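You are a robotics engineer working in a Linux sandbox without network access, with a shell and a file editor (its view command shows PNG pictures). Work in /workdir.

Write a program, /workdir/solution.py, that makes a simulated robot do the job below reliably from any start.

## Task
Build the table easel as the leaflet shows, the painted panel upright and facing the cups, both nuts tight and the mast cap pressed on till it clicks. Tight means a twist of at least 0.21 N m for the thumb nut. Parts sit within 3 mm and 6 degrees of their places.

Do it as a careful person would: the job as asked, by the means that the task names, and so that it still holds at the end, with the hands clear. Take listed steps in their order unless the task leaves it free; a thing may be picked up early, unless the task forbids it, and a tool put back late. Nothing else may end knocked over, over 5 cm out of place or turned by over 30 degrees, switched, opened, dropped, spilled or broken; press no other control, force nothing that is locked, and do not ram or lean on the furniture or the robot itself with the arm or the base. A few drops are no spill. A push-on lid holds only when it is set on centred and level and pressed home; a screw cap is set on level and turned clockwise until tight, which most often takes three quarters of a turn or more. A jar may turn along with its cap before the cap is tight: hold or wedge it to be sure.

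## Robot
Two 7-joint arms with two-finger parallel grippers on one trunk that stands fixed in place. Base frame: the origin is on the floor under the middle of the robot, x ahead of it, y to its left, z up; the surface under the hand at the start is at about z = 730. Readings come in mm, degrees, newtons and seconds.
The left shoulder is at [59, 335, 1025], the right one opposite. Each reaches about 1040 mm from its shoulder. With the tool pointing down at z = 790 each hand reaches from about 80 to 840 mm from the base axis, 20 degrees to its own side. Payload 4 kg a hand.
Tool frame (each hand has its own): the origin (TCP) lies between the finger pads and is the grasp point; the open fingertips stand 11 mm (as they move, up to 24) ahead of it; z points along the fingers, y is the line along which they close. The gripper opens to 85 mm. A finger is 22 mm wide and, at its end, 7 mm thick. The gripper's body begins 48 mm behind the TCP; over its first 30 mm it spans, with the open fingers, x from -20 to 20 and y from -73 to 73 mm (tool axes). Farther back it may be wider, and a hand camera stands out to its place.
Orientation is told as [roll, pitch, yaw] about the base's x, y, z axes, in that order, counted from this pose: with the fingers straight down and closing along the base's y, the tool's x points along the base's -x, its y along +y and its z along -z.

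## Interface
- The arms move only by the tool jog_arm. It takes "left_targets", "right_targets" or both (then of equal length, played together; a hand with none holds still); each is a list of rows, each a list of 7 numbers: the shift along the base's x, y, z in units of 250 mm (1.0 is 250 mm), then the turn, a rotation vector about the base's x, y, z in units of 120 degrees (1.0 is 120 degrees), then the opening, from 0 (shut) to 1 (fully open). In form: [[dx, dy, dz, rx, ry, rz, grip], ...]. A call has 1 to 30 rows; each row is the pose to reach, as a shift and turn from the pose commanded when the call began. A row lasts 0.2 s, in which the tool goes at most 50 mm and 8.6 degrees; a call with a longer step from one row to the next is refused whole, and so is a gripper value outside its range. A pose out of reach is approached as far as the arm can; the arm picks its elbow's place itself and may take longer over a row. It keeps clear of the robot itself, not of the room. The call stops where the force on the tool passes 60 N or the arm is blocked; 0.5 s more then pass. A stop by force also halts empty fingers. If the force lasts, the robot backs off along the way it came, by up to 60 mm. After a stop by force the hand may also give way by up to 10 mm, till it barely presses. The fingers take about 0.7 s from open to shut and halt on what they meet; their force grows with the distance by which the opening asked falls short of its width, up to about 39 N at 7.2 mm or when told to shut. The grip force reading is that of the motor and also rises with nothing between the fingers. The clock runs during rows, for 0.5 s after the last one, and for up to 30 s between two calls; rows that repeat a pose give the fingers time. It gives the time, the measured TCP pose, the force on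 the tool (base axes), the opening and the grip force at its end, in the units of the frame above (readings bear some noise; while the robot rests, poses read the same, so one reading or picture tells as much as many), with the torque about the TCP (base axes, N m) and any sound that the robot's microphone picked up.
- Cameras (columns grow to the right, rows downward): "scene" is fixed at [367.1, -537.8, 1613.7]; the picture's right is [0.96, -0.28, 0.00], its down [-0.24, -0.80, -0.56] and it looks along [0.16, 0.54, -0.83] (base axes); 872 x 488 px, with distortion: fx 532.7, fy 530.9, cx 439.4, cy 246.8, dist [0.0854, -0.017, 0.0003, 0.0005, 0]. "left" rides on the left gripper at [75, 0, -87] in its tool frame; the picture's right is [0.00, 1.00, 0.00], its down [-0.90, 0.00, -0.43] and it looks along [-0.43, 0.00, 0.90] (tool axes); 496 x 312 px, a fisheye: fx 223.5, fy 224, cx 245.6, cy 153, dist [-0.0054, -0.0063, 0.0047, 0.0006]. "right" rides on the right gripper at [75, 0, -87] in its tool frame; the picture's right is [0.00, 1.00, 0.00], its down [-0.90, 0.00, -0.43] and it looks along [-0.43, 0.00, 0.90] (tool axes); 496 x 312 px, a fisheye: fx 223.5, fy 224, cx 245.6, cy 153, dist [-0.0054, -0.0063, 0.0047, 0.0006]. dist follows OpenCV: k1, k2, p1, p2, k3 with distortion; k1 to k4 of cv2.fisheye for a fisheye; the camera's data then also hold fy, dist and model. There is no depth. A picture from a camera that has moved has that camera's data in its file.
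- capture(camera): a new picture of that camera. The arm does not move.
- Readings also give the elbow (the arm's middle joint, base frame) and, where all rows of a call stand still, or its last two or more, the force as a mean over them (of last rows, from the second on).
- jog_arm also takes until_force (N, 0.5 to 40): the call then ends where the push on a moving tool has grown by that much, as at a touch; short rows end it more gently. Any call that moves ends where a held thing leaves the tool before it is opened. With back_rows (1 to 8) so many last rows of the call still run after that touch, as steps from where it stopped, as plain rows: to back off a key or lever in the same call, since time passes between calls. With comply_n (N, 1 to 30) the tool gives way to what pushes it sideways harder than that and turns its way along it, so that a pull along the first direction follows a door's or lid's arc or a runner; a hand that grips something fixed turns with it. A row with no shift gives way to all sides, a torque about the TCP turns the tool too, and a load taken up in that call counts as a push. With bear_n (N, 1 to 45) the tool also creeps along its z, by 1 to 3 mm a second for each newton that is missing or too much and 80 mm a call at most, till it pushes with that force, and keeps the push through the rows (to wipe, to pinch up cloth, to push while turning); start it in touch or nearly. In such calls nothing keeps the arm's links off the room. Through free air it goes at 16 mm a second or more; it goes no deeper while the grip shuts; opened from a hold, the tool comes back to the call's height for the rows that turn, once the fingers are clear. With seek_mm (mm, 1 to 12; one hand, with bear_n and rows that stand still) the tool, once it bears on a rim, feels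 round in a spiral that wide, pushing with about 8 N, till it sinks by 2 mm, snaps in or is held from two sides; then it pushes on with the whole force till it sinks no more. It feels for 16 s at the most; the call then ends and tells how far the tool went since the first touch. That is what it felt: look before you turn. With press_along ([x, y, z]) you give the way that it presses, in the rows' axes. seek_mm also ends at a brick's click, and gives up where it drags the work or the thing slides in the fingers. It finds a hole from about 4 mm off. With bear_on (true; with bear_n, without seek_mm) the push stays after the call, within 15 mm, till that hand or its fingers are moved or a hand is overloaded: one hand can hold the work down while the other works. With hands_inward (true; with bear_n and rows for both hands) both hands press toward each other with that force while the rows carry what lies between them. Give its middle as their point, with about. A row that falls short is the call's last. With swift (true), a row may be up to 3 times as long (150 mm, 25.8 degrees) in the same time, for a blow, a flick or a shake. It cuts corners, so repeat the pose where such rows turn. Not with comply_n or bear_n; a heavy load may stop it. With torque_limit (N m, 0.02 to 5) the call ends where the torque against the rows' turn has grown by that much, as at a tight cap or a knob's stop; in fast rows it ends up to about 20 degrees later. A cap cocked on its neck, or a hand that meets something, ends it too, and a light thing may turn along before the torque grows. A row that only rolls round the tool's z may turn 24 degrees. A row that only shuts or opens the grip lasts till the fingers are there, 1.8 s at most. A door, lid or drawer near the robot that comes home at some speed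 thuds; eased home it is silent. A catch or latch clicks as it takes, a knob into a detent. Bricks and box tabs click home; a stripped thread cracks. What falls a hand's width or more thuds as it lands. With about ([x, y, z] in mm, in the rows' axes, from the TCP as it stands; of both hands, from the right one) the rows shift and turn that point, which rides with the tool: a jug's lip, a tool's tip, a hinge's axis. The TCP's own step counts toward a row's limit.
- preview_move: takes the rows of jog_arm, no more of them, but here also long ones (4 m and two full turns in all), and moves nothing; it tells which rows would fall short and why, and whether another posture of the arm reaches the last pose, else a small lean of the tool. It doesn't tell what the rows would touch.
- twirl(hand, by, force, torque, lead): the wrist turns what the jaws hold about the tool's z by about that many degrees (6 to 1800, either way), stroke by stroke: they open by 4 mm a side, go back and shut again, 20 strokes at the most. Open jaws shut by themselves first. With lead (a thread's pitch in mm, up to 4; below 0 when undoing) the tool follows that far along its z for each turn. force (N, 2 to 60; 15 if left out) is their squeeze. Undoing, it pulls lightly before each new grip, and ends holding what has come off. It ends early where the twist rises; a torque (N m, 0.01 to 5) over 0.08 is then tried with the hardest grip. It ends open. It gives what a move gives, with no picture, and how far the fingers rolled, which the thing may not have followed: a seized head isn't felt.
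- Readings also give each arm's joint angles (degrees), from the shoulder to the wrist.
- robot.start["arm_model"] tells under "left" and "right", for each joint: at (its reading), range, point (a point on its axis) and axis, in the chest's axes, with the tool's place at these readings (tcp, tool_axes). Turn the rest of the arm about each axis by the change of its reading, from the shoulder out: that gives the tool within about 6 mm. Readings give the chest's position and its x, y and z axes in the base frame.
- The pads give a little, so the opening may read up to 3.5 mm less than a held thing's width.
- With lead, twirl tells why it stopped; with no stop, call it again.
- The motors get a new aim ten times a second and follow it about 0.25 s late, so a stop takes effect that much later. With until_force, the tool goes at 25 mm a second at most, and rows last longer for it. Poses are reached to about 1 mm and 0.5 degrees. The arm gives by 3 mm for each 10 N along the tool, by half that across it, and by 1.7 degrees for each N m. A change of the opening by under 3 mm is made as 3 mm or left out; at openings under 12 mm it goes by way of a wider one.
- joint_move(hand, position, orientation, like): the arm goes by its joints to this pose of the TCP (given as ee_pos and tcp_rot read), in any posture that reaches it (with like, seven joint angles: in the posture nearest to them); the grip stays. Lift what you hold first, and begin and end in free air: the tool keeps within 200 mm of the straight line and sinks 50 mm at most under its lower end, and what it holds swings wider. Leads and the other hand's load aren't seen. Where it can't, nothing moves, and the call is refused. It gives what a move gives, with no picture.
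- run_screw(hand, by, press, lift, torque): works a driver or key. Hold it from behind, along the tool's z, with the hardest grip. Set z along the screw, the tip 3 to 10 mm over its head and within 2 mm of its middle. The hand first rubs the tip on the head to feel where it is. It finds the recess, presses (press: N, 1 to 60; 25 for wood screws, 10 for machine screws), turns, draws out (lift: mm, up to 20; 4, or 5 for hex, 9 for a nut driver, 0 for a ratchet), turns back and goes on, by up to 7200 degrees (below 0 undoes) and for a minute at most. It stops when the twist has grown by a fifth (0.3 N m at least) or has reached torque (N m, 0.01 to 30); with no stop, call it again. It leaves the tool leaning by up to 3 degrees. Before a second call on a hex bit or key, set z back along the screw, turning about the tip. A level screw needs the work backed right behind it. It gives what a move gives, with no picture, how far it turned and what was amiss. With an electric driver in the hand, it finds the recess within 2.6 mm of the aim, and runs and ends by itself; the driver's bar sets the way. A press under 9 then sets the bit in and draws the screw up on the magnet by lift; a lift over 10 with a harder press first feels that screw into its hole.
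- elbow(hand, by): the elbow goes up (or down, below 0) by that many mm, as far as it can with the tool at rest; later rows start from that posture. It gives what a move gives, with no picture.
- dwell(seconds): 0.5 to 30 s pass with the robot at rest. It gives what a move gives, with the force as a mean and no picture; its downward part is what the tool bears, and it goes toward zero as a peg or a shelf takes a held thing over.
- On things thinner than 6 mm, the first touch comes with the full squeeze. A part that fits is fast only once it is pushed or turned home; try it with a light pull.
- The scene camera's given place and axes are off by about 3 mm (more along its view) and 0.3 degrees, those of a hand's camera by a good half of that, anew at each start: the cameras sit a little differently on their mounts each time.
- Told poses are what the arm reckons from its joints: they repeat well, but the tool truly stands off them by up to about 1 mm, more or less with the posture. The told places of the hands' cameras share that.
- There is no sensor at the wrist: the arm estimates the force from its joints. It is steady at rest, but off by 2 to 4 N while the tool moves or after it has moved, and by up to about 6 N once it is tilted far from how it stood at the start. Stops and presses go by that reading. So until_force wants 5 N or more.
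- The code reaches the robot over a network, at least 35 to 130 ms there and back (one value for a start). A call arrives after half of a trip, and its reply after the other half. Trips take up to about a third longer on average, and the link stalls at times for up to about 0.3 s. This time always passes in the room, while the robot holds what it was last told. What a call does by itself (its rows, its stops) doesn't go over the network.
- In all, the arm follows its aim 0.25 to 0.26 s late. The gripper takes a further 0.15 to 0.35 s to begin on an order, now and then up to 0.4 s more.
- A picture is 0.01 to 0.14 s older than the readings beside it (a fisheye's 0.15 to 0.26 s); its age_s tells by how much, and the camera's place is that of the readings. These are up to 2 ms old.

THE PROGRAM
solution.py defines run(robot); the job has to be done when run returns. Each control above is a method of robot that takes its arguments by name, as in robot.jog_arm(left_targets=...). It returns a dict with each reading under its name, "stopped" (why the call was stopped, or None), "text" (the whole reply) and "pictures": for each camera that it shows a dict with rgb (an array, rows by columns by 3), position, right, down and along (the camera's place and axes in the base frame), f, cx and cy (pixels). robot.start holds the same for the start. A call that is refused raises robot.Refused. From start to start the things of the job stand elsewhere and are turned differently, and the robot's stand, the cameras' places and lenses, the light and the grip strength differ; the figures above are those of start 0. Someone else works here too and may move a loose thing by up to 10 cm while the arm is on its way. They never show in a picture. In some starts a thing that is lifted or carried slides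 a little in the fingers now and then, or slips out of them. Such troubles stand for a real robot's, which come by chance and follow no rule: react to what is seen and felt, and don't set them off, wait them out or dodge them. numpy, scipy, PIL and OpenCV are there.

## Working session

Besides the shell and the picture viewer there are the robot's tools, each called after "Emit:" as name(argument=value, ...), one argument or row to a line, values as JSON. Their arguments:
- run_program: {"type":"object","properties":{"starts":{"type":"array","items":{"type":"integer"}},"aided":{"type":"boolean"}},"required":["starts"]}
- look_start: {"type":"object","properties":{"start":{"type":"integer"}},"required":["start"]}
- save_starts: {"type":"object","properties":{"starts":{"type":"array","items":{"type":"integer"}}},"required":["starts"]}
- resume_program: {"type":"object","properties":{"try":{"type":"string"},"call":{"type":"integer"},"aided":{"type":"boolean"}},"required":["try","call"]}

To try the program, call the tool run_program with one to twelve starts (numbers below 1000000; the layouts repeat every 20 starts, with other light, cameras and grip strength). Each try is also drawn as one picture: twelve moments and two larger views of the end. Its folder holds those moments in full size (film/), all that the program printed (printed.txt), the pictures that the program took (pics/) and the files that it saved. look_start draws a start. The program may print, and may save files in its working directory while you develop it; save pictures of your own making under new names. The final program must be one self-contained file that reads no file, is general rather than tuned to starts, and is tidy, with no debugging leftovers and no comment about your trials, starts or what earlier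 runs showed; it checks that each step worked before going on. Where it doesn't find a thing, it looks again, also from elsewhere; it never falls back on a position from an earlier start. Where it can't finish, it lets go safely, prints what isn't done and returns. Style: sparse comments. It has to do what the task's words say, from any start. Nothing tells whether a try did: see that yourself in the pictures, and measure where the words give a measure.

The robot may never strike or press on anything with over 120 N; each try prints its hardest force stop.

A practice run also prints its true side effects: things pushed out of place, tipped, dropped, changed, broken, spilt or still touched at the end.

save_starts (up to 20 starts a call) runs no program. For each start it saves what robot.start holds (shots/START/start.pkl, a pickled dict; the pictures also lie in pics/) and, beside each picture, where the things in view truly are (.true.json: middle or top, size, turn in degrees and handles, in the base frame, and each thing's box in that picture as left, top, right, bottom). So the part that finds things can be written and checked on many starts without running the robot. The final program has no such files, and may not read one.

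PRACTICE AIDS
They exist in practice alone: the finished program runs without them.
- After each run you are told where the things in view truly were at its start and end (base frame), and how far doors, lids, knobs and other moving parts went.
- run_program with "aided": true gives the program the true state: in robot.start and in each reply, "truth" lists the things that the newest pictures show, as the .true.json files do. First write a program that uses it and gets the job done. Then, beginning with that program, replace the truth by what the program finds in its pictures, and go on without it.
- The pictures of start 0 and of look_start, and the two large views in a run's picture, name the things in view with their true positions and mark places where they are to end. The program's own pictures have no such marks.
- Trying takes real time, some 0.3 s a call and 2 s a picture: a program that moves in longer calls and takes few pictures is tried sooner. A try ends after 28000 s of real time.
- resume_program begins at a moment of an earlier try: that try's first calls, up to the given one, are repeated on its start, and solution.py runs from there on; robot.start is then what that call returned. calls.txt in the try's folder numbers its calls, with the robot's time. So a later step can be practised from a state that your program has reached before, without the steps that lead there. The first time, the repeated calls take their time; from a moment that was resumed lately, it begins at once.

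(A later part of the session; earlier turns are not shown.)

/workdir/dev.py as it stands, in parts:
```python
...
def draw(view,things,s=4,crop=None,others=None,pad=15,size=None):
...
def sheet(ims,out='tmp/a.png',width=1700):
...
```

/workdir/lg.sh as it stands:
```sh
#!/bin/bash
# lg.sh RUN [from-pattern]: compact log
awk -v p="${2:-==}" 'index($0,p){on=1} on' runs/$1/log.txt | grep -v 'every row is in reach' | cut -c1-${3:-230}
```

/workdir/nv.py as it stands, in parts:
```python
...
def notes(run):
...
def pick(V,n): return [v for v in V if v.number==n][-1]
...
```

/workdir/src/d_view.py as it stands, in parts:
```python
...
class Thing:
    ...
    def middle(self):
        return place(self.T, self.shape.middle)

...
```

View /workdir/tmp/a.png

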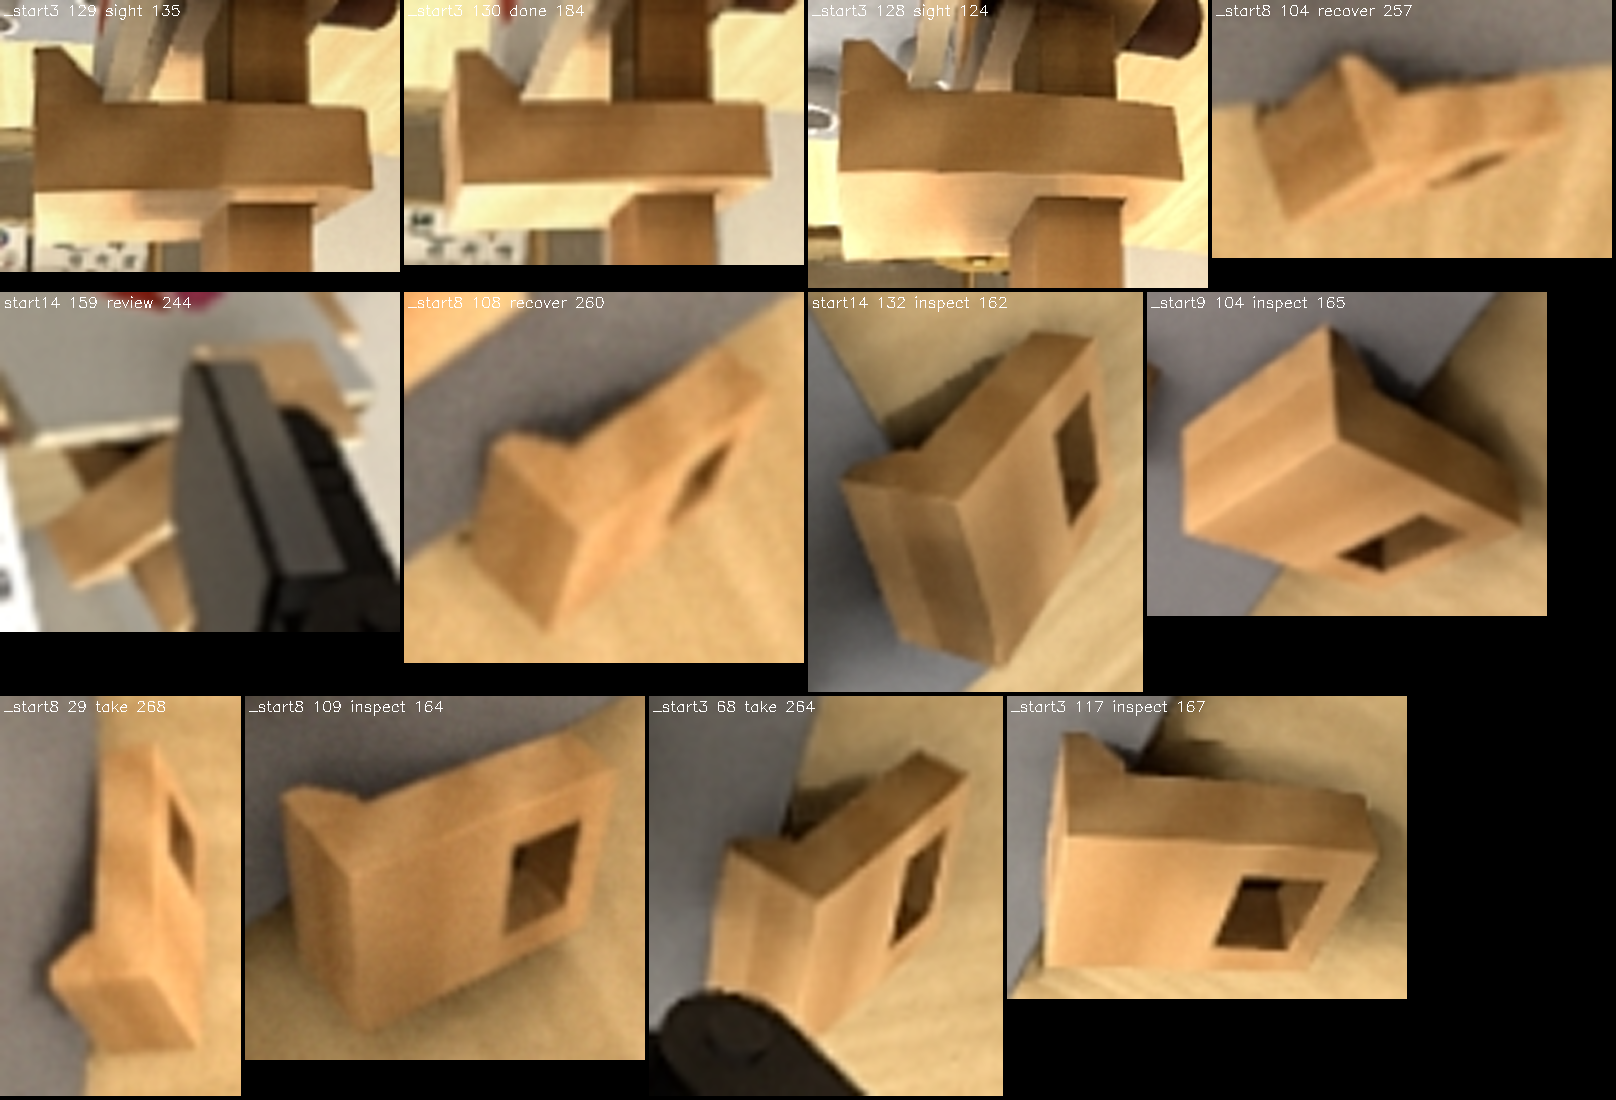

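```bash
cd /workdir
for d in runs/020_start* runs/019_start*; do awk -v d=${d#runs/} '/slip\?/{s=s $0; on=1; next} on&&/moved/{m=m "M"; next} on&&/#\[/{gsub(/ +/," ",s); n=$0; sub(/ hold.*/,"",n); print d, s, m, "=>", substr(n,1,120); s=""; m=""; on=0}' $d/log.txt; done; grep -n "^def update" -A48 src/e_find.py; grep -n "^def resemblance" -A25 src/*.py
```

```text
020_start0  slip? 0.59 0.44 [ 1.4 -0. 0.2 -0.3 0.1 0. ] M => 52 sight #[14] upright m0.73 e[ 1.1  1.  -0.5] t1/1 base m0.62
020_start0  slip? 0.78 0.51 [ 0.7 1.2 -2.5 1.7 -0. 0.4]  => 155 sight #[38] ledge m0.59 e[-0.4  0.3 -0.3] t15/16 upright m0.00 e[-1.4  0.2 -0.1] t0/0 upright m0.66 e[-1.9  0.  -0.1
020_start0  slip? 0.56 0.14 [-2.7 -1.5 5.7 -1.9 3.2 0. ] M => 909 sight #[112] cup m0.27 e[ 4.5  3.1 -3.4] t4/1 base m0.38
020_start0  slip? 0.86 0.18 [-2.1 -1.2 1.3 1.6 -2.7 -0. ]  => 910 sight #[113] cup m0.26 e[ 4.9  3.2 -2.8] t0/2 base m0.55
020_start1  slip? 0.78 0.32 [ 0.7 0.6 -2.2 1.6 0. 0.2]  => 159 sight #[38] ledge m0.50 e[ 0.   0.5 -0.3] t15/15 upright m0.00 e[-0.3 -0.1 -0.1] t0/0 upright m0.64 e[-1.1 -0.3 -0. 
020_start1  slip? 0.68 0.31 [ 2.2 1.2 -0.8 -1.2 1.7 0. ] M => 541 sight #[70] nut m0.76 e[ 2.   1.2 -1.1] t2/1 upright m0.52 e[-0.2  0.5  0. ] t0/1
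020_start1  slip? 0.32 0.38 [ 0.1 0.1 1. -6.4 6.7 0. ] M => 996 sight #[120] cup m0.63 e[0.7 0.7 0.9] t9/10 base m0.53
020_start1  slip? 0.23 0.48 [-0.4 -0.3 1.3 -8.4 8.3 0.1] M => 1033 sight #[122] cup m0.65 e[0.7 0.3 1.3] t12/14 base m0.52
020_start14  slip? 0.65 0.44 [ 3.1 0.7 -2.9 0.1 -0.4 -0. ] M => 344 sight #[58] washer m0.01 e[ 1.8  0.4 -3.2] t1/0 upright m0.68 e[ 0.2 -0.   0.1] t0/0
020_start14  slip? 0.48 0.46 [ 1.9 1.1 0.4 -1.4 2.8 -0. ] MM => 749 sight #[95] nut m0.63 e[2.3 0.6 0.7] t3/0 upright m0.70 e[-1.4 -0.8 -0.1] t0/1
020_start16  slip? 0.90 0.76 [ 0.3 0.3 -1.9 1.2 0. 0.2]  => 247 sight #[48] ledge m0.56 e[0.3 0.5 0.2] t15/16 upright m0.00 e[ 0.1  1.3 -0. ] t0/0 upright m0.60 e[0.5 0.3 0. ] t0/0
020_start16  slip? 0.79 0.16 [ 2. 1.1 -0.8 -0. 0.1 -0. ]  => 321 sight #[59] washer m0.03 e[-1.5 -1.5 -0.7] t0/1 upright m0.64 e[ 0.1 -0.5 -0. ] t0/0
020_start16  slip? 0.83 0.13 [ 3.4 1.9 -2.1 0.1 -0.1 0. ]  => 333 sight #[60] washer m0.02 e[-1.2 -1.3 -0.2] t0/2 upright m0.72 e[ 0.1 -0.   0. ] t0/0
020_start16  slip? 0.89 0.55 [ 2.9 -0.8 -3. -0.1 -0.3 0. ]  => 373 sight #[65] washer m0.00 e[ 0.   0.6 -0.7] t0/0 upright m0.46 e[ 0.3  1.3 -0. ] t0/0
020_start16  slip? 0.23 0.49 [ 2.3 -0.5 -1.8 0.3 1.1 -0.2] M => 874 sight #[85] mast m0.71 e[0.1 0.2 0.5] t16/18 rail m0.75 e[ 0.4  0.5 -0.3] t0/0
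020_start2  slip? 0.78 0.29 [ 1.5 0.1 0.4 -0. 9.2 -2.4]  => 71 stage #[16] cup m0.49 e[ 1.  -0.1  0.6] t89/90
020_start2  slip? 0.50 0.04 [-0.2 0.2 -3.7 -2. -1.2 -0. ] M => 125 stage #[24] cup m0.30 e[ 0.5 -0.6 -3.2] t2/179
020_start2  slip? 0.70 0.61 [ 0.5 -0. -0.9 -0. -0.4 -0. ]  => 171 stage #[32] cup m0.44 e[ 0.2 -0.8 -0.3] t0/180
020_start2  slip? 0.72 0.47 [ 0.7 0.8 -2.1 1.4 0.1 0.4]  => 308 sight #[64] ledge m0.57 e[ 1.  -0.1 -0.3] t15/15 upright m0.00 e[ 0.2 -1.  -0. ] t0/0 upright m0.63 e[-0.2 -1.1 -0.1
020_start3  slip? 0.92 0.70 [-0.2 0.9 0.1 -3.1 -0.5 0.1]  => 925 sight #[129] cap m0.69 mast m0.77 e[ 0.2 -0.1  0. ] t0/1
020_start8  slip? 0.78 0.61 [ 0.7 -3. -2. -4.2 -0.3 -0.2]  => 853 sight #[99] panel m0.77 e[0.9 0.7 1.7] t1/0 ledge m0.70 e[1.1 0.5 0.6] t0/1
020_start8  slip? 0.75 0.60 [-0.8 0.2 1.4 0.6 2.2 0. ]  => 958 sight #[121] cap m0.41 mast m0.51 e[ 1.1 -0.3  0. ] t0/1
020_start9  slip? 0.25 0.54 [ 1.4 -0.1 -1.2 0. -2.1 0. ] M => 156 sight #[31] upright m0.72 e[-0.8 -0.   0.8] t2/1 base m0.70
020_start9  slip? 0.74 0.57 [ 0.6 0.5 -2.1 1.4 -0.1 0.6]  => 236 sight #[50] ledge m0.53 e[ 0.5  1.2 -0.6] t15/16 upright m0.00 e[ 0.5  0.6 -0.1] t0/0 upright m0.57 e[-0.5  0.1 -0.1
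020_start9  slip? 0.89 0.56 [ 2.2 -0.8 -2.4 -0.1 -0.2 -0. ]  => 316 sight #[62] washer m0.00 e[ 0.9  0.1 -0.5] t0/0 upright m0.53 e[-0.4  0.3  0. ] t0/0
020_start9  slip? 0.72 0.65 [ 2.5 -0.8 -2.8 -0.1 -0.3 0. ]  => 344 sight #[66] washer m0.00 e[-1.1 -0.1 -0.2] t0/0 upright m0.48 e[ 0.4 -0.6  0.1] t0/0
020_start9  slip? 0.80 0.34 [ 2.9 -0.8 -2.7 -0. -0.2 0. ]  => 346 sight #[67] washer m0.00 e[-0.3  0.5 -0.4] t0/0 upright m0.52 e[ 0.4 -0.5 -0. ] t0/0
020_start9  slip? 0.63 0.45 [-0.4 6. 0.9 8.5 0.2 0.1] M => 905 sight #[101] panel m0.62 e[-0.2  6.8  5.2] t8/3 ledge m0.71 e[ 0.4 -0.7  0.4] t0/1
020_start9  slip? 0.34 0.57 [ 0.9 -0.3 -1.1 -0.1 -4.7 0.4] M => 942 sight #[107] clamp m0.78 e[-0.1  0.5  0.4] t17/16 mast m0.78 e[ 0.6  1.1 -0.5] t0/0
159:def update(thing, views, others, near, far, prior=None, riders=(), jumps=(), credible=lambda T: True):
160-    """Fits a thing near its expected pose, unless the pictures clearly show that it has moved. Tells whether it has."""
161-    group, prior = (thing, *riders), thing.T if prior is None else prior
162-    links, about = [inv(thing.T) @ t.T for t in group], thing.shape.middle
163-
164-    def settle(T):
165-        for part, link in zip(group, links):
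166-            part.T = squared(T @ link)
167-
168-    def fit(start, reaches, trust):
169-        # A thing that looks a little too small seems to lie farther off, which is no real shift.
170-        depth = np.r_[.02 * (place(prior, about) - views[-1].T[:3, 3]), 0, 0, 0]
171-        lenient = np.linalg.inv(np.linalg.inv(trust) + np.outer(depth, depth))
172-        settle(start)
173-        refine(thing, views, others, reaches, lenient, prior, riders)
174-        shown, due = sum(support(part, views, others) for part in group)
175-        miss = np.linalg.solve(trust, lenient @ offset(thing.T, prior, about))
176-        return shown - .3 * due - miss @ far @ miss, due, miss @ near @ miss, nudged(prior, miss, place(prior, about))
177-
178-    worth, due, surprise, T = fit(thing.T, (4, 3, 2, 1.5), near)
179-    better, _, _, moved = max((fit(start, (8, 6, 4, 3, 2, 1.5), far) for start in (T, *jumps)), key=lambda f: f[0])
180-    changed = (better > worth + .08 * due + 6 or surprise > 14 and better > worth - 3) and credible(moved)
181-    if changed: log('   moved', thing.kind, round(worth), round(better), round(due), round(surprise), offset(moved, prior, thing.shape.middle).round(1))  # dev
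182-    settle(moved if changed else T)
183-    return changed
184-
185-
186-def resemblance(kind, old, was, view, T):
187-    """The share of the edges of a thing in an old picture that a new one shows alike, given its poses in both."""
188-    points, across, _, _ = Thing(kind, was).outline(old)
189-    if not len(points):
190-        return 0.
191-    (a, first, _), (b, second, _) = (v.edges(place(P, points), across @ P[:3, :3].T, 2.5) for v, P in ((old, was), (view, T)))
192-    weight = ramp(first, 3, 8)
193-    return weight @ (ramp(second, 2, 5) * np.exp(-((a - b) / .7) ** 2)) / (weight.sum() + 3)
194-
195-
196-def overlap(thing, others):
197-    """The share of a thing that lies inside others or under the table."""
198-    points = place(thing.T, thing.shape.faces[:, 0] - thing.shape.faces[:, 1] * 1.5)
199-    inside = points[:, 2] < TABLE - 1
200-    for other in others:
201-        if other is not thing and norm(other.middle - thing.middle) < other.shape.radius + thing.shape.radius:
202-            inside |= other.shape.holds(place(inv(other.T), points))
203-    return inside.mean()
204-
205-
206-def variants(thing, fallen):
207-    """Poses that a first fit may have been taken for."""
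src/e_find.py:186:def resemblance(kind, old, was, view, T):
src/e_find.py-187-    """The share of the edges of a thing in an old picture that a new one shows alike, given its poses in both."""
src/e_find.py-188-    points, across, _, _ = Thing(kind, was).outline(old)
src/e_find.py-189-    if not len(points):
src/e_find.py-190-        return 0.
src/e_find.py-191-    (a, first, _), (b, second, _) = (v.edges(place(P, points), across @ P[:3, :3].T, 2.5) for v, P in ((old, was), (view, T)))
src/e_find.py-192-    weight = ramp(first, 3, 8)
src/e_find.py-193-    return weight @ (ramp(second, 2, 5) * np.exp(-((a - b) / .7) ** 2)) / (weight.sum() + 3)
src/e_find.py-194-
src/e_find.py-195-
src/e_find.py-196-def overlap(thing, others):
src/e_find.py-197-    """The share of a thing that lies inside others or under the table."""
src/e_find.py-198-    points = place(thing.T, thing.shape.faces[:, 0] - thing.shape.faces[:, 1] * 1.5)
src/e_find.py-199-    inside = points[:, 2] < TABLE - 1
src/e_find.py-200-    for other in others:
src/e_find.py-201-        if other is not thing and norm(other.middle - thing.middle) < other.shape.radius + thing.shape.radius:
src/e_find.py-202-            inside |= other.shape.holds(place(inv(other.T), points))
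src/e_find.py-203-    return inside.mean()
src/e_find.py-204-
src/e_find.py-205-
src/e_find.py-206-def variants(thing, fallen):
src/e_find.py-207-    """Poses that a first fit may have been taken for."""
src/e_find.py-208-    x, y, z = thing.T[:3, :3].T
src/e_find.py-209-    turns = {'ledge': [y * 15, y * -15, Z * 180], 'rail': [y * a for a in (20, -20, 90, -90, 180) if fallen or (rot(y * a) @ z)[2] > -.4],
src/e_find.py-210-             'clamp': [x * 20, x * -20, y * 15, y * -15, Z * 180]}.get(thing.kind, [])
src/e_find.py-211-    if thing.kind in ('upright', 'mast', 'peg'):
```

```bash
cd /workdir && ./lg.sh 020_start3 "('peg', 1" 200 | awk '/ledge/{exit} 1'; ./lg.sh 020_start14 "('nut', 1" 200 | grep -v "turn \|miss" | awk '/panel/{exit} 1'
```

```text
== ('peg', 1) t=139.8 cpu=33 mem=176
plan ('peg', 1) left w15.2 [  0.   0. -12.] c14.4 (z[ 0.3  0.  -1. ] x[-1.  -0.  -0.3] s506) (z[ 0.3  0.5 -0.8] x[-1.   0.1 -0.2] s469) (29.2, 29.2)
142 take #[33] peg m0.59 e[0.3 0.3 0.5] t90/90 [ 0.4  0.4  0.1 -0.  -0.1 -0.6]
   grip 16.1 15.2 [ 0.33  0.19 -0.17 -0.19  0.03  0.09]
150 sight #[35] peg m0.72 e[ 0.8 -0.4  0.7] t90/90 upright m0.70 e[ 0.2 -0.6  0.1] t0/0 hold [-0.3 -0.  -0.3 -0.  -0.1 -0. ] site [-0.2 -0.9  0.   0.2 -0.   0.1]
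152 sight #[36] peg m0.68 e[ 0.8 -0.5  1. ] t90/90 upright m0.69 e[ 0.4 -0.4  0. ] t0/0 hold [ 0.1 -0.   0.1  0.   0.2  0.1] site [ 0.2  0.1 -0.  -0.1 -0.   0. ]
155 probe #[37] peg m0.61 e[0.5 0.  0.2] t90/92 upright m0.54 e[-0.6 -0.4  0. ] t0/1 True depth 2.6 of 2.8/11.0 [-0.1 -1.5  0.5]
156 sight #[38] peg m0.63 e[ 0.5 -0.4  0.2] t90/92 upright m0.68 e[0.7 0.1 0. ] t0/0 hold [-0.1  0.  -0.2 -0.  -0.4 -0.1] site [ 0.3  0.6 -0.  -0.  -0.  -0.1]
160 probe #[39] peg m0.62 e[ 0.8 -0.1  0. ] t90/94 upright m0.59 e[0.7 0.1 0. ] t0/0 False depth 11.1 of 10.8/11.0 [-2.4  2.  -1.7]
162 probe #[40] peg m0.62 e[ 0.3 -0.1  0.4] t90/93 upright m0.52 e[-0.3  0.1  0. ] t0/0 True depth 15.5 of 16.4/31.0 [ 0.1 -1.1  0.7]
164 sight #[41] peg m0.65 e[0.9 0.1 0. ] t90/93 upright m0.66 e[-0.  -0.2 -0.1] t0/0 hold [ 0.  -0.   0.1  0.   0.2  0. ] site [ 0.3 -0.2 -0.1  0.1  0.  -0. ]
167 probe #[42] peg m0.67 e[ 0.5 -0.2  0.2] t90/94 upright m0.20 e[-0.   2.8 -0.1] t0/2 False depth 10.3 of 11.2/11.0 [ 0.2  1.1 -0.4]
169 probe #[43] peg m0.65 e[ 1.1 -0.4 -0.1] t90/93 upright m0.24 e[-2.   2.8 -0.1] t0/2 True depth 16.1 of 17.9/31.0 [ 1.2 -2.6  1.6]
171 sight #[44] peg m0.62 e[ 1.1 -0.4 -0.3] t90/93 upright m0.67 e[ 0.5 -0.1  0.2] t0/0 hold [0.1 0.  0.1 0.  0.  0.1] site [ 1.5  0.2  0.2 -0.1 -0.  -0.3]
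175 probe #[45] peg m0.67 e[ 0.7 -0.   0. ] t90/91 upright m0.46 e[-3.5 -2.1  0.2] t0/2 False depth 9.4 of 10.9/11.0 [ 1.   1.3 -2.6]
177 probe #[46] peg m0.60 e[0.2 0.  0.3] t90/91 upright m0.18 e[-1.5 -2.1  0.2] t0/1 True depth 21.0 of 23.4/31.0 [-1.2 -1.   1.1]
180 sight #[47] peg m0.70 e[-0.  -0.1  0.1] t90/91 upright m0.71 e[0.7 0.2 0.2] t0/0 hold [ 0.1 -0.   0.1 -0.   0.  -0. ] site [ 2.2  0.9  0.  -0.  -0.  -0.8]
183 probe #[48] peg m0.69 e[ 0.9 -0.   1. ] t90/91 upright m0.49 e[-0.3  0.2  0.2] t0/0 False depth 10.5 of 10.9/11.0 [ 0.1 -1.1  0.6]
186 probe #[49] peg m0.66 e[ 0.5 -0.5  1.1] t90/91 upright m0.68 e[0.7 0.2 0.2] t0/1 True depth 22.9 of 23.5/31.0 [ 0.9  1.  -0.2]
188 sight #[50] peg m0.68 e[ 0.7 -1.   0.2] t90/91 upright m0.72 e[0.1 0.4 0. ] t0/0 hold [ 0.  0.  0. -0.  0. -0.] site [ 0.4  0.1 -0.2 -0.1 -0.  -0. ]
misfit
192 stage #[51] peg m0.76 e[ 0.9 -0.   0.5] t90/90
199 inspect #[52] peg m0.79 e[ 1.4 -0.  -0.5] t90/90
212 review #[53, 54] base m0.80 upright m0.68 e[-1.1  0.3 -0. ] t0/0 upright m0.83 e[-0.6  0.5 -0.1] t0/0 peg m0.59 e[ 0.2 -0.1  1. ] t90/90
plan ('peg', 1) left w15.2 [  0.   0. -12.] c14.4 (z[ 0.3 -0.  -1. ] x[-1.   0.  -0.3] s502) (z[ 0.3  0.5 -0.8] x[-1.   0.2 -0.2] s467) (29.2, 29.2)
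225 take #[55] peg m0.61 e[ 1.2 -0.2 -0.5] t90/90 [-0.1 -0.2 -0.  -0.  -0.  -0.2]
   grip 15.2 15.2 [-0.34  0.24 -0.77  0.   -0.06 -0.18]
234 sight #[57] peg m0.70 e[1.4 0.  0.2] t90/90 upright m0.69 e[0.1 0.4 0.2] t0/0 hold [-0.4 -0.  -0.3 -0.  -0.1 -0.1] site [ 0.8 -0.5  0.2 -0.1 -0.1  0.5]
235 sight #[58] peg m0.64 e[1.6 0.1 0.7] t90/90 upright m0.70 e[0.3 0.4 0. ] t0/0 hold [ 0.  -0.   0.   0.   0.   0.1] site [ 0.2  0.1 -0.2  0.  -0.  -0.2]
239 probe #[59] peg m0.64 e[ 0.9 -0.2  0.9] t90/90 upright m0.52 e[0.3 0.4 0. ] t0/0 False depth 11.3 of 11.2/11.0 [-1.2  1.1  2.1]
242 probe #[60] peg m0.58 e[ 0.6 -0.1  0.2] t90/90 upright m0.60 e[-1.7  0.4  0. ] t0/1 False depth 31.1 of 31.0/31.0 [ 2.   3.3 -1.9]
244 done #[61] peg m0.55 e[ 0.6 -0.1  1. ] t90/90 [-0.1 -0.5 -0.1 -0.   0.  -0.1]
== ('nut', 1) t=674.9 cpu=58 mem=189
684 inspect #[87, 88] nut m0.63 e[ 0.1 -0.8 -0.1] t180/180
restage nut right w26.7 [0.  0.  8.5] c18.9 (z[ 0.4 -0.  -0.9] x[-0.9  0.  -0.4] s446) (z[ 0.9 -0.  -0.4] x[ 0.4 -0.   0.9] s320) (40.7, 40.7)
691 take #[89] nut m0.65 e[-1.  -1.  -0.3] t180/180 [-1.2 -0.1 -0.2  0.  -0.1  0. ]
   grip 27.7 26.7 [-0.08  0.11 -0.12  0.14 -0.02 -0.02]
702 stage #[91] nut m0.71 e[-0.9 -0.4  0.5] t90/90
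710 inspect #[92] nut m0.67 e[-0.7 -0.4 -0.6] t90/90
   unwound right [ -44.   20.  -29.   75. -171.  -87.  -44.] [-43.  19. -28.  75.   9.  87. 136.] 16.0s (0.4123105625617909, 0.24502017006331692)
plan ('nut', 1) right w26.7 [ 0.  0. 11.] c12.7 (z[-0.4  0.  -0.9] x[-0.9 -0.   0.4] s629) (z[ 0.8  0.5 -0.4] x[-0.3 -0.2 -0.9] s454) (40.7, 40.7)
738 take #[93] nut m0.76 e[-0.3 -0.9 -0.6] t90/90 [ 0.3 -0.5  0.  -0.   0.   0. ]
   grip 27.7 26.7 [-0.    0.09  0.44  0.1  -0.4  -0.01]
   slip? 0.48 0.46 [ 1.9  1.1  0.4 -1.4  2.8 -0. ]
   moved nut 66 101 177 1 [ 1.9  1.1  0.4 -1.4  2.8 -0. ]
   moved base 41 220 566 8 [-3.7  0.5 -0.   0.  -0.   0.3]
749 sight #[95] nut m0.63 e[2.3 0.6 0.7] t3/0 upright m0.70 e[-1.4 -0.8 -0.1] t0/1 hold [-1.1  0.   1.5 -0.   3.2  0.2] site [-3.5  0.8  0.   0.   0.   0. ]
750 sight #[96] nut m0.63 e[1.7 1.5 0.2] t0/3 upright m0.71 e[-1.3 -0.7 -0.1] t0/1 hold [ 0.  -0.   0.  -0.   0.2  0. ] site [0.2 0.2 0.  0.  0.  0. ]
   home False left 5.4 off [ 1.3  0.6 -0. ] [6.3 1.8 2.3] [ 0.18 -0.01  0.11]
   caught -0.5 [ 4.7  1.3 -1.2]
   home False left 5.3 off [ 0.7 -0.  -0. ] [3.7 1.7 4.5] [ 0.05  0.16 -0.04]
761 sight #[97] nut m0.61 e[2.6 1.  1. ] t1/4 upright m0.74 e[-1.5 -0.6  0.1] t0/0 hold [-0.  -0.   0.  -0.  -0.2  0. ] site [ 1.9 -0.2  0.1  0.   0.   0. ]
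   home False left 5.7 off [ 0.6  0.2 -0. ] [5.5 1.3 3.5] [ 0.22 -0.04  0.31]
   home False left 5.1 off [ 1.4  0.5 -0. ] [5.5 1.  3.1] [ 0.18 -0.03  0.21]
   home False left 5.2 off [ 1.2  0.4 -0. ] [4.4 2.2 3.8] [-0.02  0.    0.2 ]
777 sight #[98] nut m0.61 e[2.1 1.5 0.5] t0/4 upright m0.78 e[-0.2 -0.   0. ] t0/0 hold [-0.   0.   0.   0.  -0.1 -0. ] site [ 1.4 -0.6 -0.   0.   0.   0. ]
   home False left 1.2 off [0.5 1.5 0. ] [ 5.9  0.5 -1.1] [0.19 0.17 0.35]
784 done #[99] nut m0.74 e[-0.  -0.1  0. ] t0/0 [-0.3  0.3 -0.  -0.  -0.  -0.2]
   unwound right [ 20.  29.  76.  78. 152. -94.  -9.] [-43.  20. -28.  75.   9.  87. 136.] 12.1s (0.2236067977500298, 0.22360677504773452)
   wrench left 0 300
   STOP stopped in row 5 (left hand): the torque grew by the amount asked; the commanded pose is now the measured one []
   STOP stopped in row 2 (left hand): the torque grew by the amount asked; the commanded pose is now the measured one []
   twirl ['fingers rolled: 1.0', 'strokes: 2', 'stopped: the twist at the wrist rose to the torque asked for']
955 tight #[100] nut m0.70 e[-0.  -1.1 -0.1] t0/0 2185.714285714286
== ('mast', 0) t=955.3 cpu=65 mem=189
plan ('mast', 0) left w22 [ 0.  0. 32.] c8.7 (z[-0.4  0.  -0.9] x[-0.9 -0.   0.4] s643) (z[ 0.9 -0.  -0.4] x[-0.4  0.  -0.9] s456) (36, 36)
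960 take #[101] mast m0.77 e[ 0.5 -0.4  1.2] t90/90 [ 0.3  0.7 -0.  -0.   0.  -0.2]
   grip 22.0 22 [ 0.27 -0.02  0.13  0.08 -0.14  0.04]
972 sight #[103] mast m0.65 e[-0.8 -1.8  0.6] t17/17 rail m0.76 e[-0.3 -1.8  0.4] t0/0 hold [-0.3  0.1 -0.  -0.1 -0.1  0.3] site [ 0.7 -1.   0.4 -0.1  0.1  0.1]
974 sight #[104] mast m0.67 e[-1.8 -2.   0.4] t17/17 rail m0.77 e[-0.2 -1.8  0.7] t0/0 hold [ 0.1 -0.  -0.1 -0.   0.1  0. ] site [ 0.1  0.1  0.3 -0.2  0.1 -0.1]
   landed False 1.5 6.0 [ 2.3 -3.1  3.7] [-0.17 -0.46  0.32]
   drawn 1.0 [ 2.5 -3.6 -0.5] [-0.11 -0.25  0.25]
986 angled #[105] mast m0.68 e[-1.5 -2.1  0.6] t0/1 False [7.15 7.15] [ 1.5 -1.7 -0.7] [-0.09 -0.21  0.13]
   home False left 0.3 off [-0.2  0.5 -0. ] [ 1.8 -2.2  1. ] [-0.01 -0.29  0.23]
990 done #[106] mast m0.77 e[-0.  -1.9  0.7] t0/0 [ 0.5 -0.   0.   0.2 -0.  -0.1]
== ('peg', 0) t=990.1 cpu=68 mem=189
plan ('peg', 0) right w15.2 [  0.   0. -12.] c16.0 (z[ 0.1 -0.  -1. ] x[-1.   0.  -0.1] s511) (z[ 0.1  0.5 -0.9] x[-1.   0.1 -0.1] s662) (29.2, 29.2)
997 take #[107] peg m0.80 e[-1.2 -0.5  0.2] t90/90 [-0.6 -0.9 -0.   0.   0.  -2.7]
   grip 15.5 15.2 [-0.22  0.7   0.11  0.05 -0.07 -0.09]
   shown base 536 1677
1007 no easel #[109] base m0.11
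misfit
1012 stage #[110] peg m0.72 e[-1.3  0.2  1. ] t90/90
1019 inspect #[111] peg m0.82 e[-0.2 -0.1 -0.6] t90/90
1024 review #[112, 113] base m0.63 upright m0.67 e[-1.2  0.9  0. ] t0/0 upright m0.63 e[-1.5  0.1 -0.1] t0/0 peg m0.19 e[-1.1  0.5  1.1] t90/90 peg m0.01 e[-0.2  0.3  1. ] t90/90 ledge m0.70 e[-1.3 -0
plan ('peg', 0) right w15.2 [  0.   0. -12.] c16.0 (z[ 0.1 -0.  -1. ] x[-1.   0.1 -0.1] s511) (z[ 0.1  0.5 -0.9] x[-1.   0.1 -0.1] s661) (29.2, 29.2)
1028 take #[114] peg m0.77 e[-0.7  0.3 -0.6] t90/90 [-0.5  0.4 -0.   0.   0.  -0. ]
   grip 15.5 15.2 [ 0.02 -0.07 -0.12 -0.11 -0.01 -0.06]
1038 sight #[116] peg m0.73 e[-0.3 -0.1 -0.7] t90/90 rail m0.72 e[-1.  -0.1  0.4] t0/0 hold [-0.2 -0.1 -0.2 -0.   0.3 -0.2] site [ 0.1  0.2  0.  -0.   0.   0. ]
1039 sight #[117] peg m0.73 e[-0.6 -0.3  0.1] t90/90 rail m0.75 e[-0.8  0.1  0.4] t0/0 hold [-0. -0.  0. -0. -0. -0.] site [ 0.2  0.2 -0.   0.   0.1  0.1]
1043 probe #[118] peg m0.58 e[-0.5  0.3 -0.8] t90/90 rail m0.75 e[0.2 0.1 0.4] t0/0 False depth 10.5 of 10.4/11.0 [-0.8  0.1 -2. ]
1045 probe #[119] peg m0.48 e[-0.8 -0.3  0.3] t90/90 rail m0.71 e[0.2 0.1 0.4] t0/0 False depth 16.7 of 16.7/17.0 [-0.4 -0.4  0.4]
   shoved 14.0 False (18.393965535746833, 0.28850215043739724) [ 4.4 -1.2 -1. ]
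   STOP stopped in row 2 (right hand): the held thing left the tool; the commanded pose is now the measured one []
1056 done #[120] peg m0.62 e[-1.6 -0.5  1.5] t90/90 [-0.5 -0.6 -0.  -0.  -0.   0. ]
```

```bash
cd /workdir && python - <<'P'
from nv import *
V=notes('020_start14')
for n in (99,100,106,109,113,116):
    v=pick(V,n); print(n,[(q['centre'],q['yaw']) for q in v.truth if 'upright' in q['name'] or 'rail' in q['name']], [t.middle.round(1) for t in v.things if t.kind in('upright','rail')])
v=pick(V,109); b=[t for t in v.things if t.kind in ('base','upright','rail','ledge','mast')]
v2=pick(V,116); b2=[t for t in v2.things if t.kind in ('base','upright','rail','ledge','mast')]
sheet([draw(v,b,others=v.things,size=800),draw(v2,b2,others=v2.things,size=800)])
P
```

```text
99 [([674.0, -84.0, 850.0], -92.0), ([674.0, 95.0, 850.0], -89.0), ([674.0, 5.0, 925.0], 90.0)] [array([672.2, -83.9, 850. ]), array([673.7,  95.1, 849.9]), array([673.1,   4.2, 925. ])]
100 [([674.0, -85.0, 850.0], -92.0), ([674.0, 96.0, 850.0], -93.0), ([674.0, 5.0, 925.0], 90.0)] [array([672.2, -83.9, 850. ]), array([673.7,  95.1, 849.9]), array([673.1,   4.2, 925. ])]
106 [([674.0, -85.0, 850.0], -92.0), ([674.0, 96.0, 850.0], -93.0), ([674.0, 5.0, 925.0], 90.0)] [array([671.7, -85.3, 850.1]), array([673.3,  93.7, 850. ]), array([673.7,   2.8, 925.8])]
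109 [([674.0, -85.0, 850.0], -92.0), ([674.0, 96.0, 850.0], -93.0), ([674.0, 5.0, 925.0], 90.0)] [array([671.7, -85.3, 850.1]), array([673.3,  93.7, 850. ]), array([673.7,   2.8, 925.8])]
113 [([674.0, -85.0, 850.0], -92.0), ([674.0, 96.0, 850.0], -93.0), ([674.0, 5.0, 925.0], 90.0)] [array([672.8, -84.1, 850. ]), array([672.5,  96.1, 849.9]), array([673. ,   4.8, 925.4])]
116 [([674.0, -85.0, 850.0], -92.0), ([674.0, 96.0, 850.0], -93.0), ([674.0, 5.0, 925.0], 90.0)] [array([673.1, -84.1, 850.1]), array([672.7,  96.1, 849.9]), array([673. ,   4.9, 925.4])]
```

View /workdir/tmp/a.png

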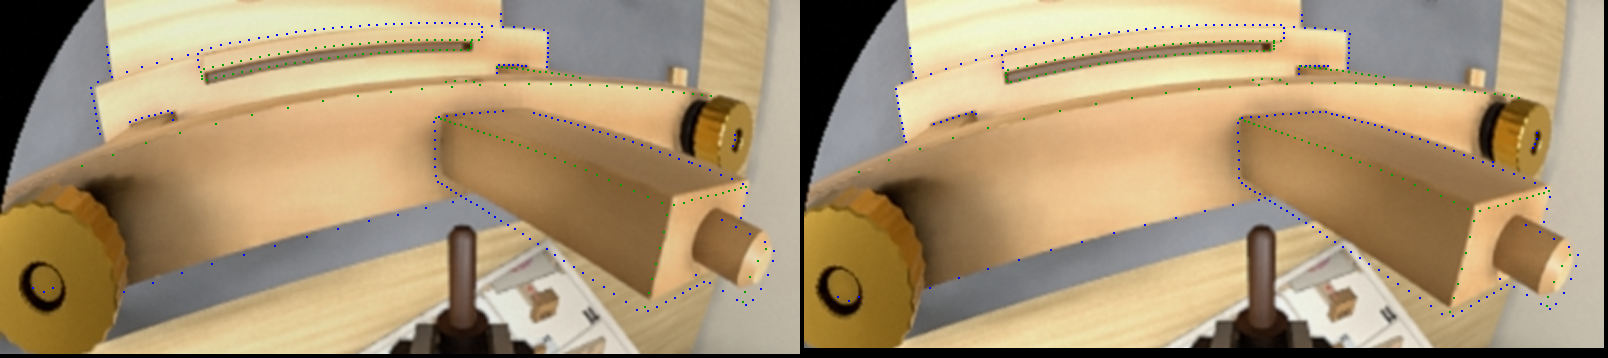

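```bash
cd /workdir && sed -n '/^class Thing/,$p' src/d_view.py; sed -n 1,158p src/e_find.py
```

```text
class Thing:
    def __init__(self, kind, T):
        self.kind, self.shape, self.T = kind, SHAPES[kind], T
        self.views, self.checked, self.fallen = [], False, False

    @property
    def middle(self):
        return place(self.T, self.shape.middle)

    def outline(self, view, others=()):
        """The part of the shape's outline that the view should show, in the thing's axes."""
        outline = self.shape.outline(place(inv(self.T), view.T[:3, 3]))
        world = place(self.T, outline[0])
        keep = view.shows(view.project(world))
        keep[keep] = view.clear(world[keep], [t for t in others if t is not self])
        return [column[keep] for column in outline]


def nudged(T, delta, about):
    return shifted(turned(T, delta[3:], about), delta[:3])


def offset(T, prior, about):
    """The shift of a point (in the thing's axes) and the turn that lead from the prior to T."""
    return np.r_[place(T, about) - place(prior, about), rotvec(T[:3, :3] @ prior[:3, :3].T)]


def leverage(arm):
    """Carries a small shift and turn over to a point that lies `arm` away."""
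    lever = np.eye(6)
    lever[:3, 3:] = np.radians(cross(np.eye(3), arm)).T
    return lever


def doubt(shift, turn, R=np.eye(3), pivot=np.zeros(3)):
    """Information matrix from standard deviations along and about the axes R, at a pivot beside a thing's middle."""
    link = np.kron(np.eye(2), R.T) @ leverage(pivot)
    return link.T @ np.diag(np.r_[np.broadcast_to(shift, 3), np.broadcast_to(turn, 3)] ** -2.) @ link


def weighted(view, points, across, numbers, about, reach, step, rough):
    """Normal equations for the shift and turn that bring points onto the picture's edges. Each edge may be off as a whole."""
    found, strength, scale = view.edges(points, across, reach)
    weight = ramp(strength, 2.5, 10.5) / (1 + (found / (.3 * reach)) ** 2)
    weight = np.sqrt(weight * np.minimum(1, scale * step / 4)) / .5
    rows = np.hstack([across, np.radians(cross(points - about, across))]) * scale[:, None]
    rows = np.column_stack([rows, found, np.hypot(rough * scale, .2)]) * weight[:, None]
    sums = np.zeros((numbers.max(initial=0) + 1, 8))
    np.add.at(sums, numbers, rows * rows[:, 7:])
    normal = rows.T @ rows - (sums / (sums[:, 7:] + 1)).T @ sums
    return normal[:6, :6], normal[:6, 6]


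def measure(thing, view, outline, reach, about):
    points, across, _, numbers = outline
    if not len(points):
        return np.zeros((6, 6)), np.zeros(6)
    return weighted(view, place(thing.T, points), across @ thing.T[:3, :3].T, numbers, about, reach, thing.shape.step, thing.shape.rough)


def refine(thing, views, others=(), reaches=(6, 4, 3, 2, 1.5), trust=None, prior=None, riders=()):
    """Fits a thing's pose to the pictures. Its riders move with it and count as a part of it."""
    trust = doubt(10., 15.) if trust is None else trust
    prior = thing.T if prior is None else prior
    drawn = None
    for reach in reaches:
        if drawn is None or np.hypot(*gap(drawn, thing.T)) > 4:
            drawn, outlines = thing.T, [(t, v, t.outline(v, others)) for t in (thing, *riders) for v in views]
        H, g = trust.copy(), -trust @ offset(thing.T, prior, thing.shape.middle)
        for part, view, outline in outlines:
            more, pull = measure(part, view, outline, reach, thing.middle)
            H, g = H + more, g + pull
        delta, about = np.linalg.solve(H, g), thing.middle
        for part in (thing, *riders):
            part.T = nudged(part.T, delta, about)


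def calibrate(things, views, trusts, reaches=(4, 3, 2, 1.5)):
    """Fits the things' poses and the cameras' mounts together."""
    mounts = list({id(v.mount): v.mount for v in views}.values())
    priors = [t.T for t in things]
    outlines = [(i, v, t.outline(v, things)) for i, t in enumerate(things) for v in views]
    n = 6 * (len(things) + len(mounts))
    for reach in reaches:
        H, g = np.zeros((n, n)), np.zeros(n)
        known = [(t.T, p, t.shape.middle, k) for t, p, k in zip(things, priors, trusts)]
        known += [(m.error, np.eye(4), np.zeros(3), doubt(1.5, .2)) for m in mounts]
        for i, (T, prior, about, trust) in enumerate(known):
            H[6 * i:6 * i + 6, 6 * i:6 * i + 6] = trust
            g[6 * i:6 * i + 6] = -trust @ offset(T, prior, about)
        for i, view, outline in outlines:
            more, pull = measure(things[i], view, outline, reach, things[i].middle)
            link = np.hstack([np.eye(6), -leverage(things[i].middle - view.T[:3, 3]) @ np.kron(np.eye(2), view.told[:3, :3])])
            k = np.r_[6 * i + np.arange(6), 6 * (len(things) + mounts.index(view.mount)) + np.arange(6)]
            H[np.ix_(k, k)] += link.T @ more @ link
            g[k] += link.T @ pull
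        for view in views:
            if view.width > 84:
                points, across = finger_marks(view.width)
                more, pull = weighted(view, place(view.tool, points), across @ view.tool[:3, :3].T, np.arange(len(points)),
                                      view.T[:3, 3], reach + 2, 1., 0.)
                link, k = -np.kron(np.eye(2), view.told[:3, :3]), 6 * (len(things) + mounts.index(view.mount)) + np.arange(6)
                H[np.ix_(k, k)] += link.T @ more @ link
                g[k] += link.T @ pull
        delta = np.linalg.solve(H, g).reshape(-1, 6)
        for thing, d in zip(things, delta):
            thing.T = nudged(thing.T, d, thing.middle)
        for mount, d in zip(mounts, delta[len(things):]):
            mount.error = nudged(mount.error, d, mount.error[:3, 3])


# ---------------------------------------------------------------- finding things

LANDMARKS = ('mat', 'base', 'block', 'leaflet')
FLAT = doubt((8., 8., .05), (.02, .02, 8.))


def ground(points, things, ease=10.):
    """Height of the table, mat or easel base under the points."""
    height = np.full(points.shape[:-1], TABLE if things else MAT)
    for thing in things:
        if thing.kind in ('mat', 'base'):
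            local = place(inv(thing.T), points)[..., :2] - thing.shape.middle[:2]
            inside = np.min(thing.shape.solids.half[0, :2] - np.abs(local), -1)
            share = ramp(inside, -ease, ease) if thing.kind == 'mat' else ramp(inside, 0, .1)
            height = np.maximum(height, TABLE + (thing.T[2, 3] - TABLE) * share)
    return height


def spread(rows, n):
    return rows[np.unique(np.linspace(0, len(rows) - 1, n).astype(int))] if len(rows) else rows


class Chart:
    """Pictures laid onto layers at even heights over the ground, as edge directions and colours."""
    LAYER = 8.

    def __init__(self, views, xs, ys, things, cell=3.):
        self.views, self.cell, self.corner = views, cell, np.array([xs[0], ys[0]])
        self.points = grid(xs, ys, cell, 0.)
        self.points[..., 2] = ground(self.points, things)
        self.tall, self.maps = [t for t in things if t.middle[2] > MAT + 50], {}

    def sights(self, layer):
        """For each view: where the layer lies in it, and how much it counts there."""
        points = self.points + Z * layer * self.LAYER
        coarse = cv2.resize(points, None, fx=.25, fy=.25)
        for view in self.views:
            seen = view.shows(view.project(coarse))
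            seen[seen] = view.clear(coarse[seen], self.tall)
            weight = cv2.blur(seen.astype(np.float32), (3, 3)) ** 3 / norm(coarse - view.T[:3, 3]) ** 3 * 1e7
            yield view, view.project(points), cv2.resize(weight.astype(np.float32), points.shape[1::-1])

    def layer(self, layer, colour):
        if layer not in self.maps:
            total, sums = .03, dict.fromkeys([*COLOURS, 'cos', 'sin'], 0)
            for view, uv, weight in self.sights(layer):
                image = view.sample(view.image, uv)
                gx, gy = (cv2.Sobel(image, -1, *order, scale=.125) for order in ((0, 1), (1, 0)))
                xx, yy, xy = (np.einsum('ijk,ijk->ij', *pair) for pair in ((gx, gx), (gy, gy), (gx, gy)))
                share = weight / (xx + yy + 50)
                sums['cos'] += (xx - yy) * share
                sums['sin'] += 2 * xy * share
                for name, likeness in zip(COLOURS, view.likeness(COLOURS, uv)):
                    sums[name] += likeness * weight
                total += weight
            self.maps[layer] = {k: cv2.GaussianBlur(v / total, None, .8).astype(np.float16) for k, v in sums.items()}
        return self.maps[layer][colour].astype(np.float32)

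    def match(self, terms, layers):
        """The weighted sum of the maps, each taken at its offset from every cell."""
        h, w = self.points.shape[:2]
        out = np.zeros((h, w), np.float32)
        for (x, y, z), colour, weight in terms:
            key = int(round(z / self.LAYER)), colour
            if key not in layers:
                layers[key] = self.layer(*key)
            i, j = int(round(x / self.cell)), int(round(y / self.cell))
            if abs(i) < h and abs(j) < w:
                source = layers[key][max(i, 0):h + min(i, 0), max(j, 0):w + min(j, 0)]
                out[max(-i, 0):h - max(i, 0), max(-j, 0):w - max(j, 0)] += source * np.float32(weight)
        return out

    def guesses(self, kind, rest, free, count, headings=None):
        """The best places and headings for a kind that rests in the given way."""
        shape = SHAPES[kind]
        T = pose(-rest @ shape.middle * [1, 1, 0] - Z * (shape.hull @ rest[2]).min(), rest)
        if kind == 'mat':
            T = np.eye(4)
        if kind == 'washer':
            T = shifted(T, Z * 4)
        eye = place(inv(T), [-1500, 0, 2000] if kind in ('panel', 'leaflet') else Z * 3000)
        points, across, rims, _ = shape.outline(eye)
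        edges = np.stack([place(T, points), unit(across @ rest.T * [1, 1, 0])], 1)
        faces = shape.faces[(np.sum(shape.faces[:, 1] * unit(eye - shape.faces[:, 0]), 1) > .3), 0]
        inside, colour = place(T, faces[~shape.hides(eye, faces)]), shape.colour
        outside = edges[rims, 0] + edges[rims, 1] * 5
        outside = outside[~shape.hides(eye, place(inv(T), outside * [1, 1, 0]))]
        if kind == 'panel':
            inside, colour = place(T, WHEEL[WHEEL[:, 1] > WHEEL[:, 2] - .5] * 41 + [-2, 0, 75]), 'paint'
        edges, inside, outside = (spread(a[a.reshape(len(a), -1)[:, 2] < 85], n) for a, n in ((edges, 44), (inside, 20), (outside, 20)))
        if headings is None:
            alike = 1 if kind in ROUND and abs(rest[2, 2]) > .99 else RESTS[kind][2]
            headings = np.arange(0, alike, np.clip(np.degrees(2.5 * self.cell / shape.radius), 2, 30))
        best, heading, layers = np.full(free.shape, -9.), np.zeros(free.shape), {}
        for a in headings:
            R = rot(Z * a)
            terms = [(p, colour, .5 / len(inside)) for p in inside @ R.T]
            terms += [(p, colour, -.3 / len(outside)) for p in outside @ R.T]
            for p, (x, y, _) in edges @ R.T:
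                terms += [(p, 'cos', (x * x - y * y) / len(edges)), (p, 'sin', 2 * x * y / len(edges))]
            worth = self.match(terms, layers)
            heading[worth > best] = a
            best = np.maximum(best, worth)
        best[~free] = -9
        found = []
        for _ in range(count):
            at = np.unravel_index(best.argmax(), best.shape)
            if best[at] < .12 or found and best[at] < .5 * found[0][0]:
                break
            found.append((best[at], Thing(kind, pose(self.points[at], rot(Z * heading[at])) @ T)))
            best[norm(self.points - self.points[at]) < max(12, .15 * shape.radius)] = -9
        return found


def best_views(thing, views, others, count):
    def worth(view):
        points = place(thing.T, spread(thing.shape.hull, 24))
        seen = view.shows(view.project(points))
        seen[seen] = view.clear(points[seen], [t for t in others if t is not thing])
        return np.sum(seen / norm(points - view.T[:3, 3]))
    return [v for v in sorted(views, key=worth, reverse=True)[:count] if worth(v) > 0]


def support(thing, views, others):
    """The length of a thing's edges that the pictures bear out, and the length that they should show."""
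    sums = np.zeros(2)
    for view in views:
        points, across, rims, _ = thing.outline(view, others)
        if len(points):
            found, strength, scale = view.edges(place(thing.T, points), across @ thing.T[:3, :3].T, 2.5)
            weight = np.minimum(scale * thing.shape.step, 4) * np.where(rims, 1, .6)
            sums += [weight @ (ramp(strength, 2, 7) * np.exp(-(found / (.7 + .25 * scale)) ** 2)), weight.sum()]
    return sums


def tint(thing, views, others):
    """The share of a thing's visible surface that has its colour."""
    shape, sums = thing.shape, np.array([.2, .5])
    for view in views:
        eye = place(inv(thing.T), view.T[:3, 3])
        faces = shape.faces[np.sum(shape.faces[:, 1] * unit(eye - shape.faces[:, 0]), 1) > .3, 0]
        # The panel's edges are bare wood.
        faces = place(thing.T, faces[~shape.hides(eye, faces) & ((thing.kind != 'panel') | (faces[:, 0] < -1.9))])
        faces = faces[view.shows(view.project(faces)) & view.clear(faces, [t for t in others if t is not thing])]
        if len(faces):
            weight = (300 / norm(thing.middle - view.T[:3, 3])) ** 2
            sums += [view.likeness([shape.colour], view.project(faces))[0].sum() * weight, len(faces) * weight]
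    return sums[0] / sums[1]


def merit(thing, views, others):
    """Near 0.8 for a thing that is plainly there, under 0.4 for one that is not."""
    shown, due = support(thing, views, others)
    return shown / (due + 20) * ramp(tint(thing, views, others), .05, .35)
```

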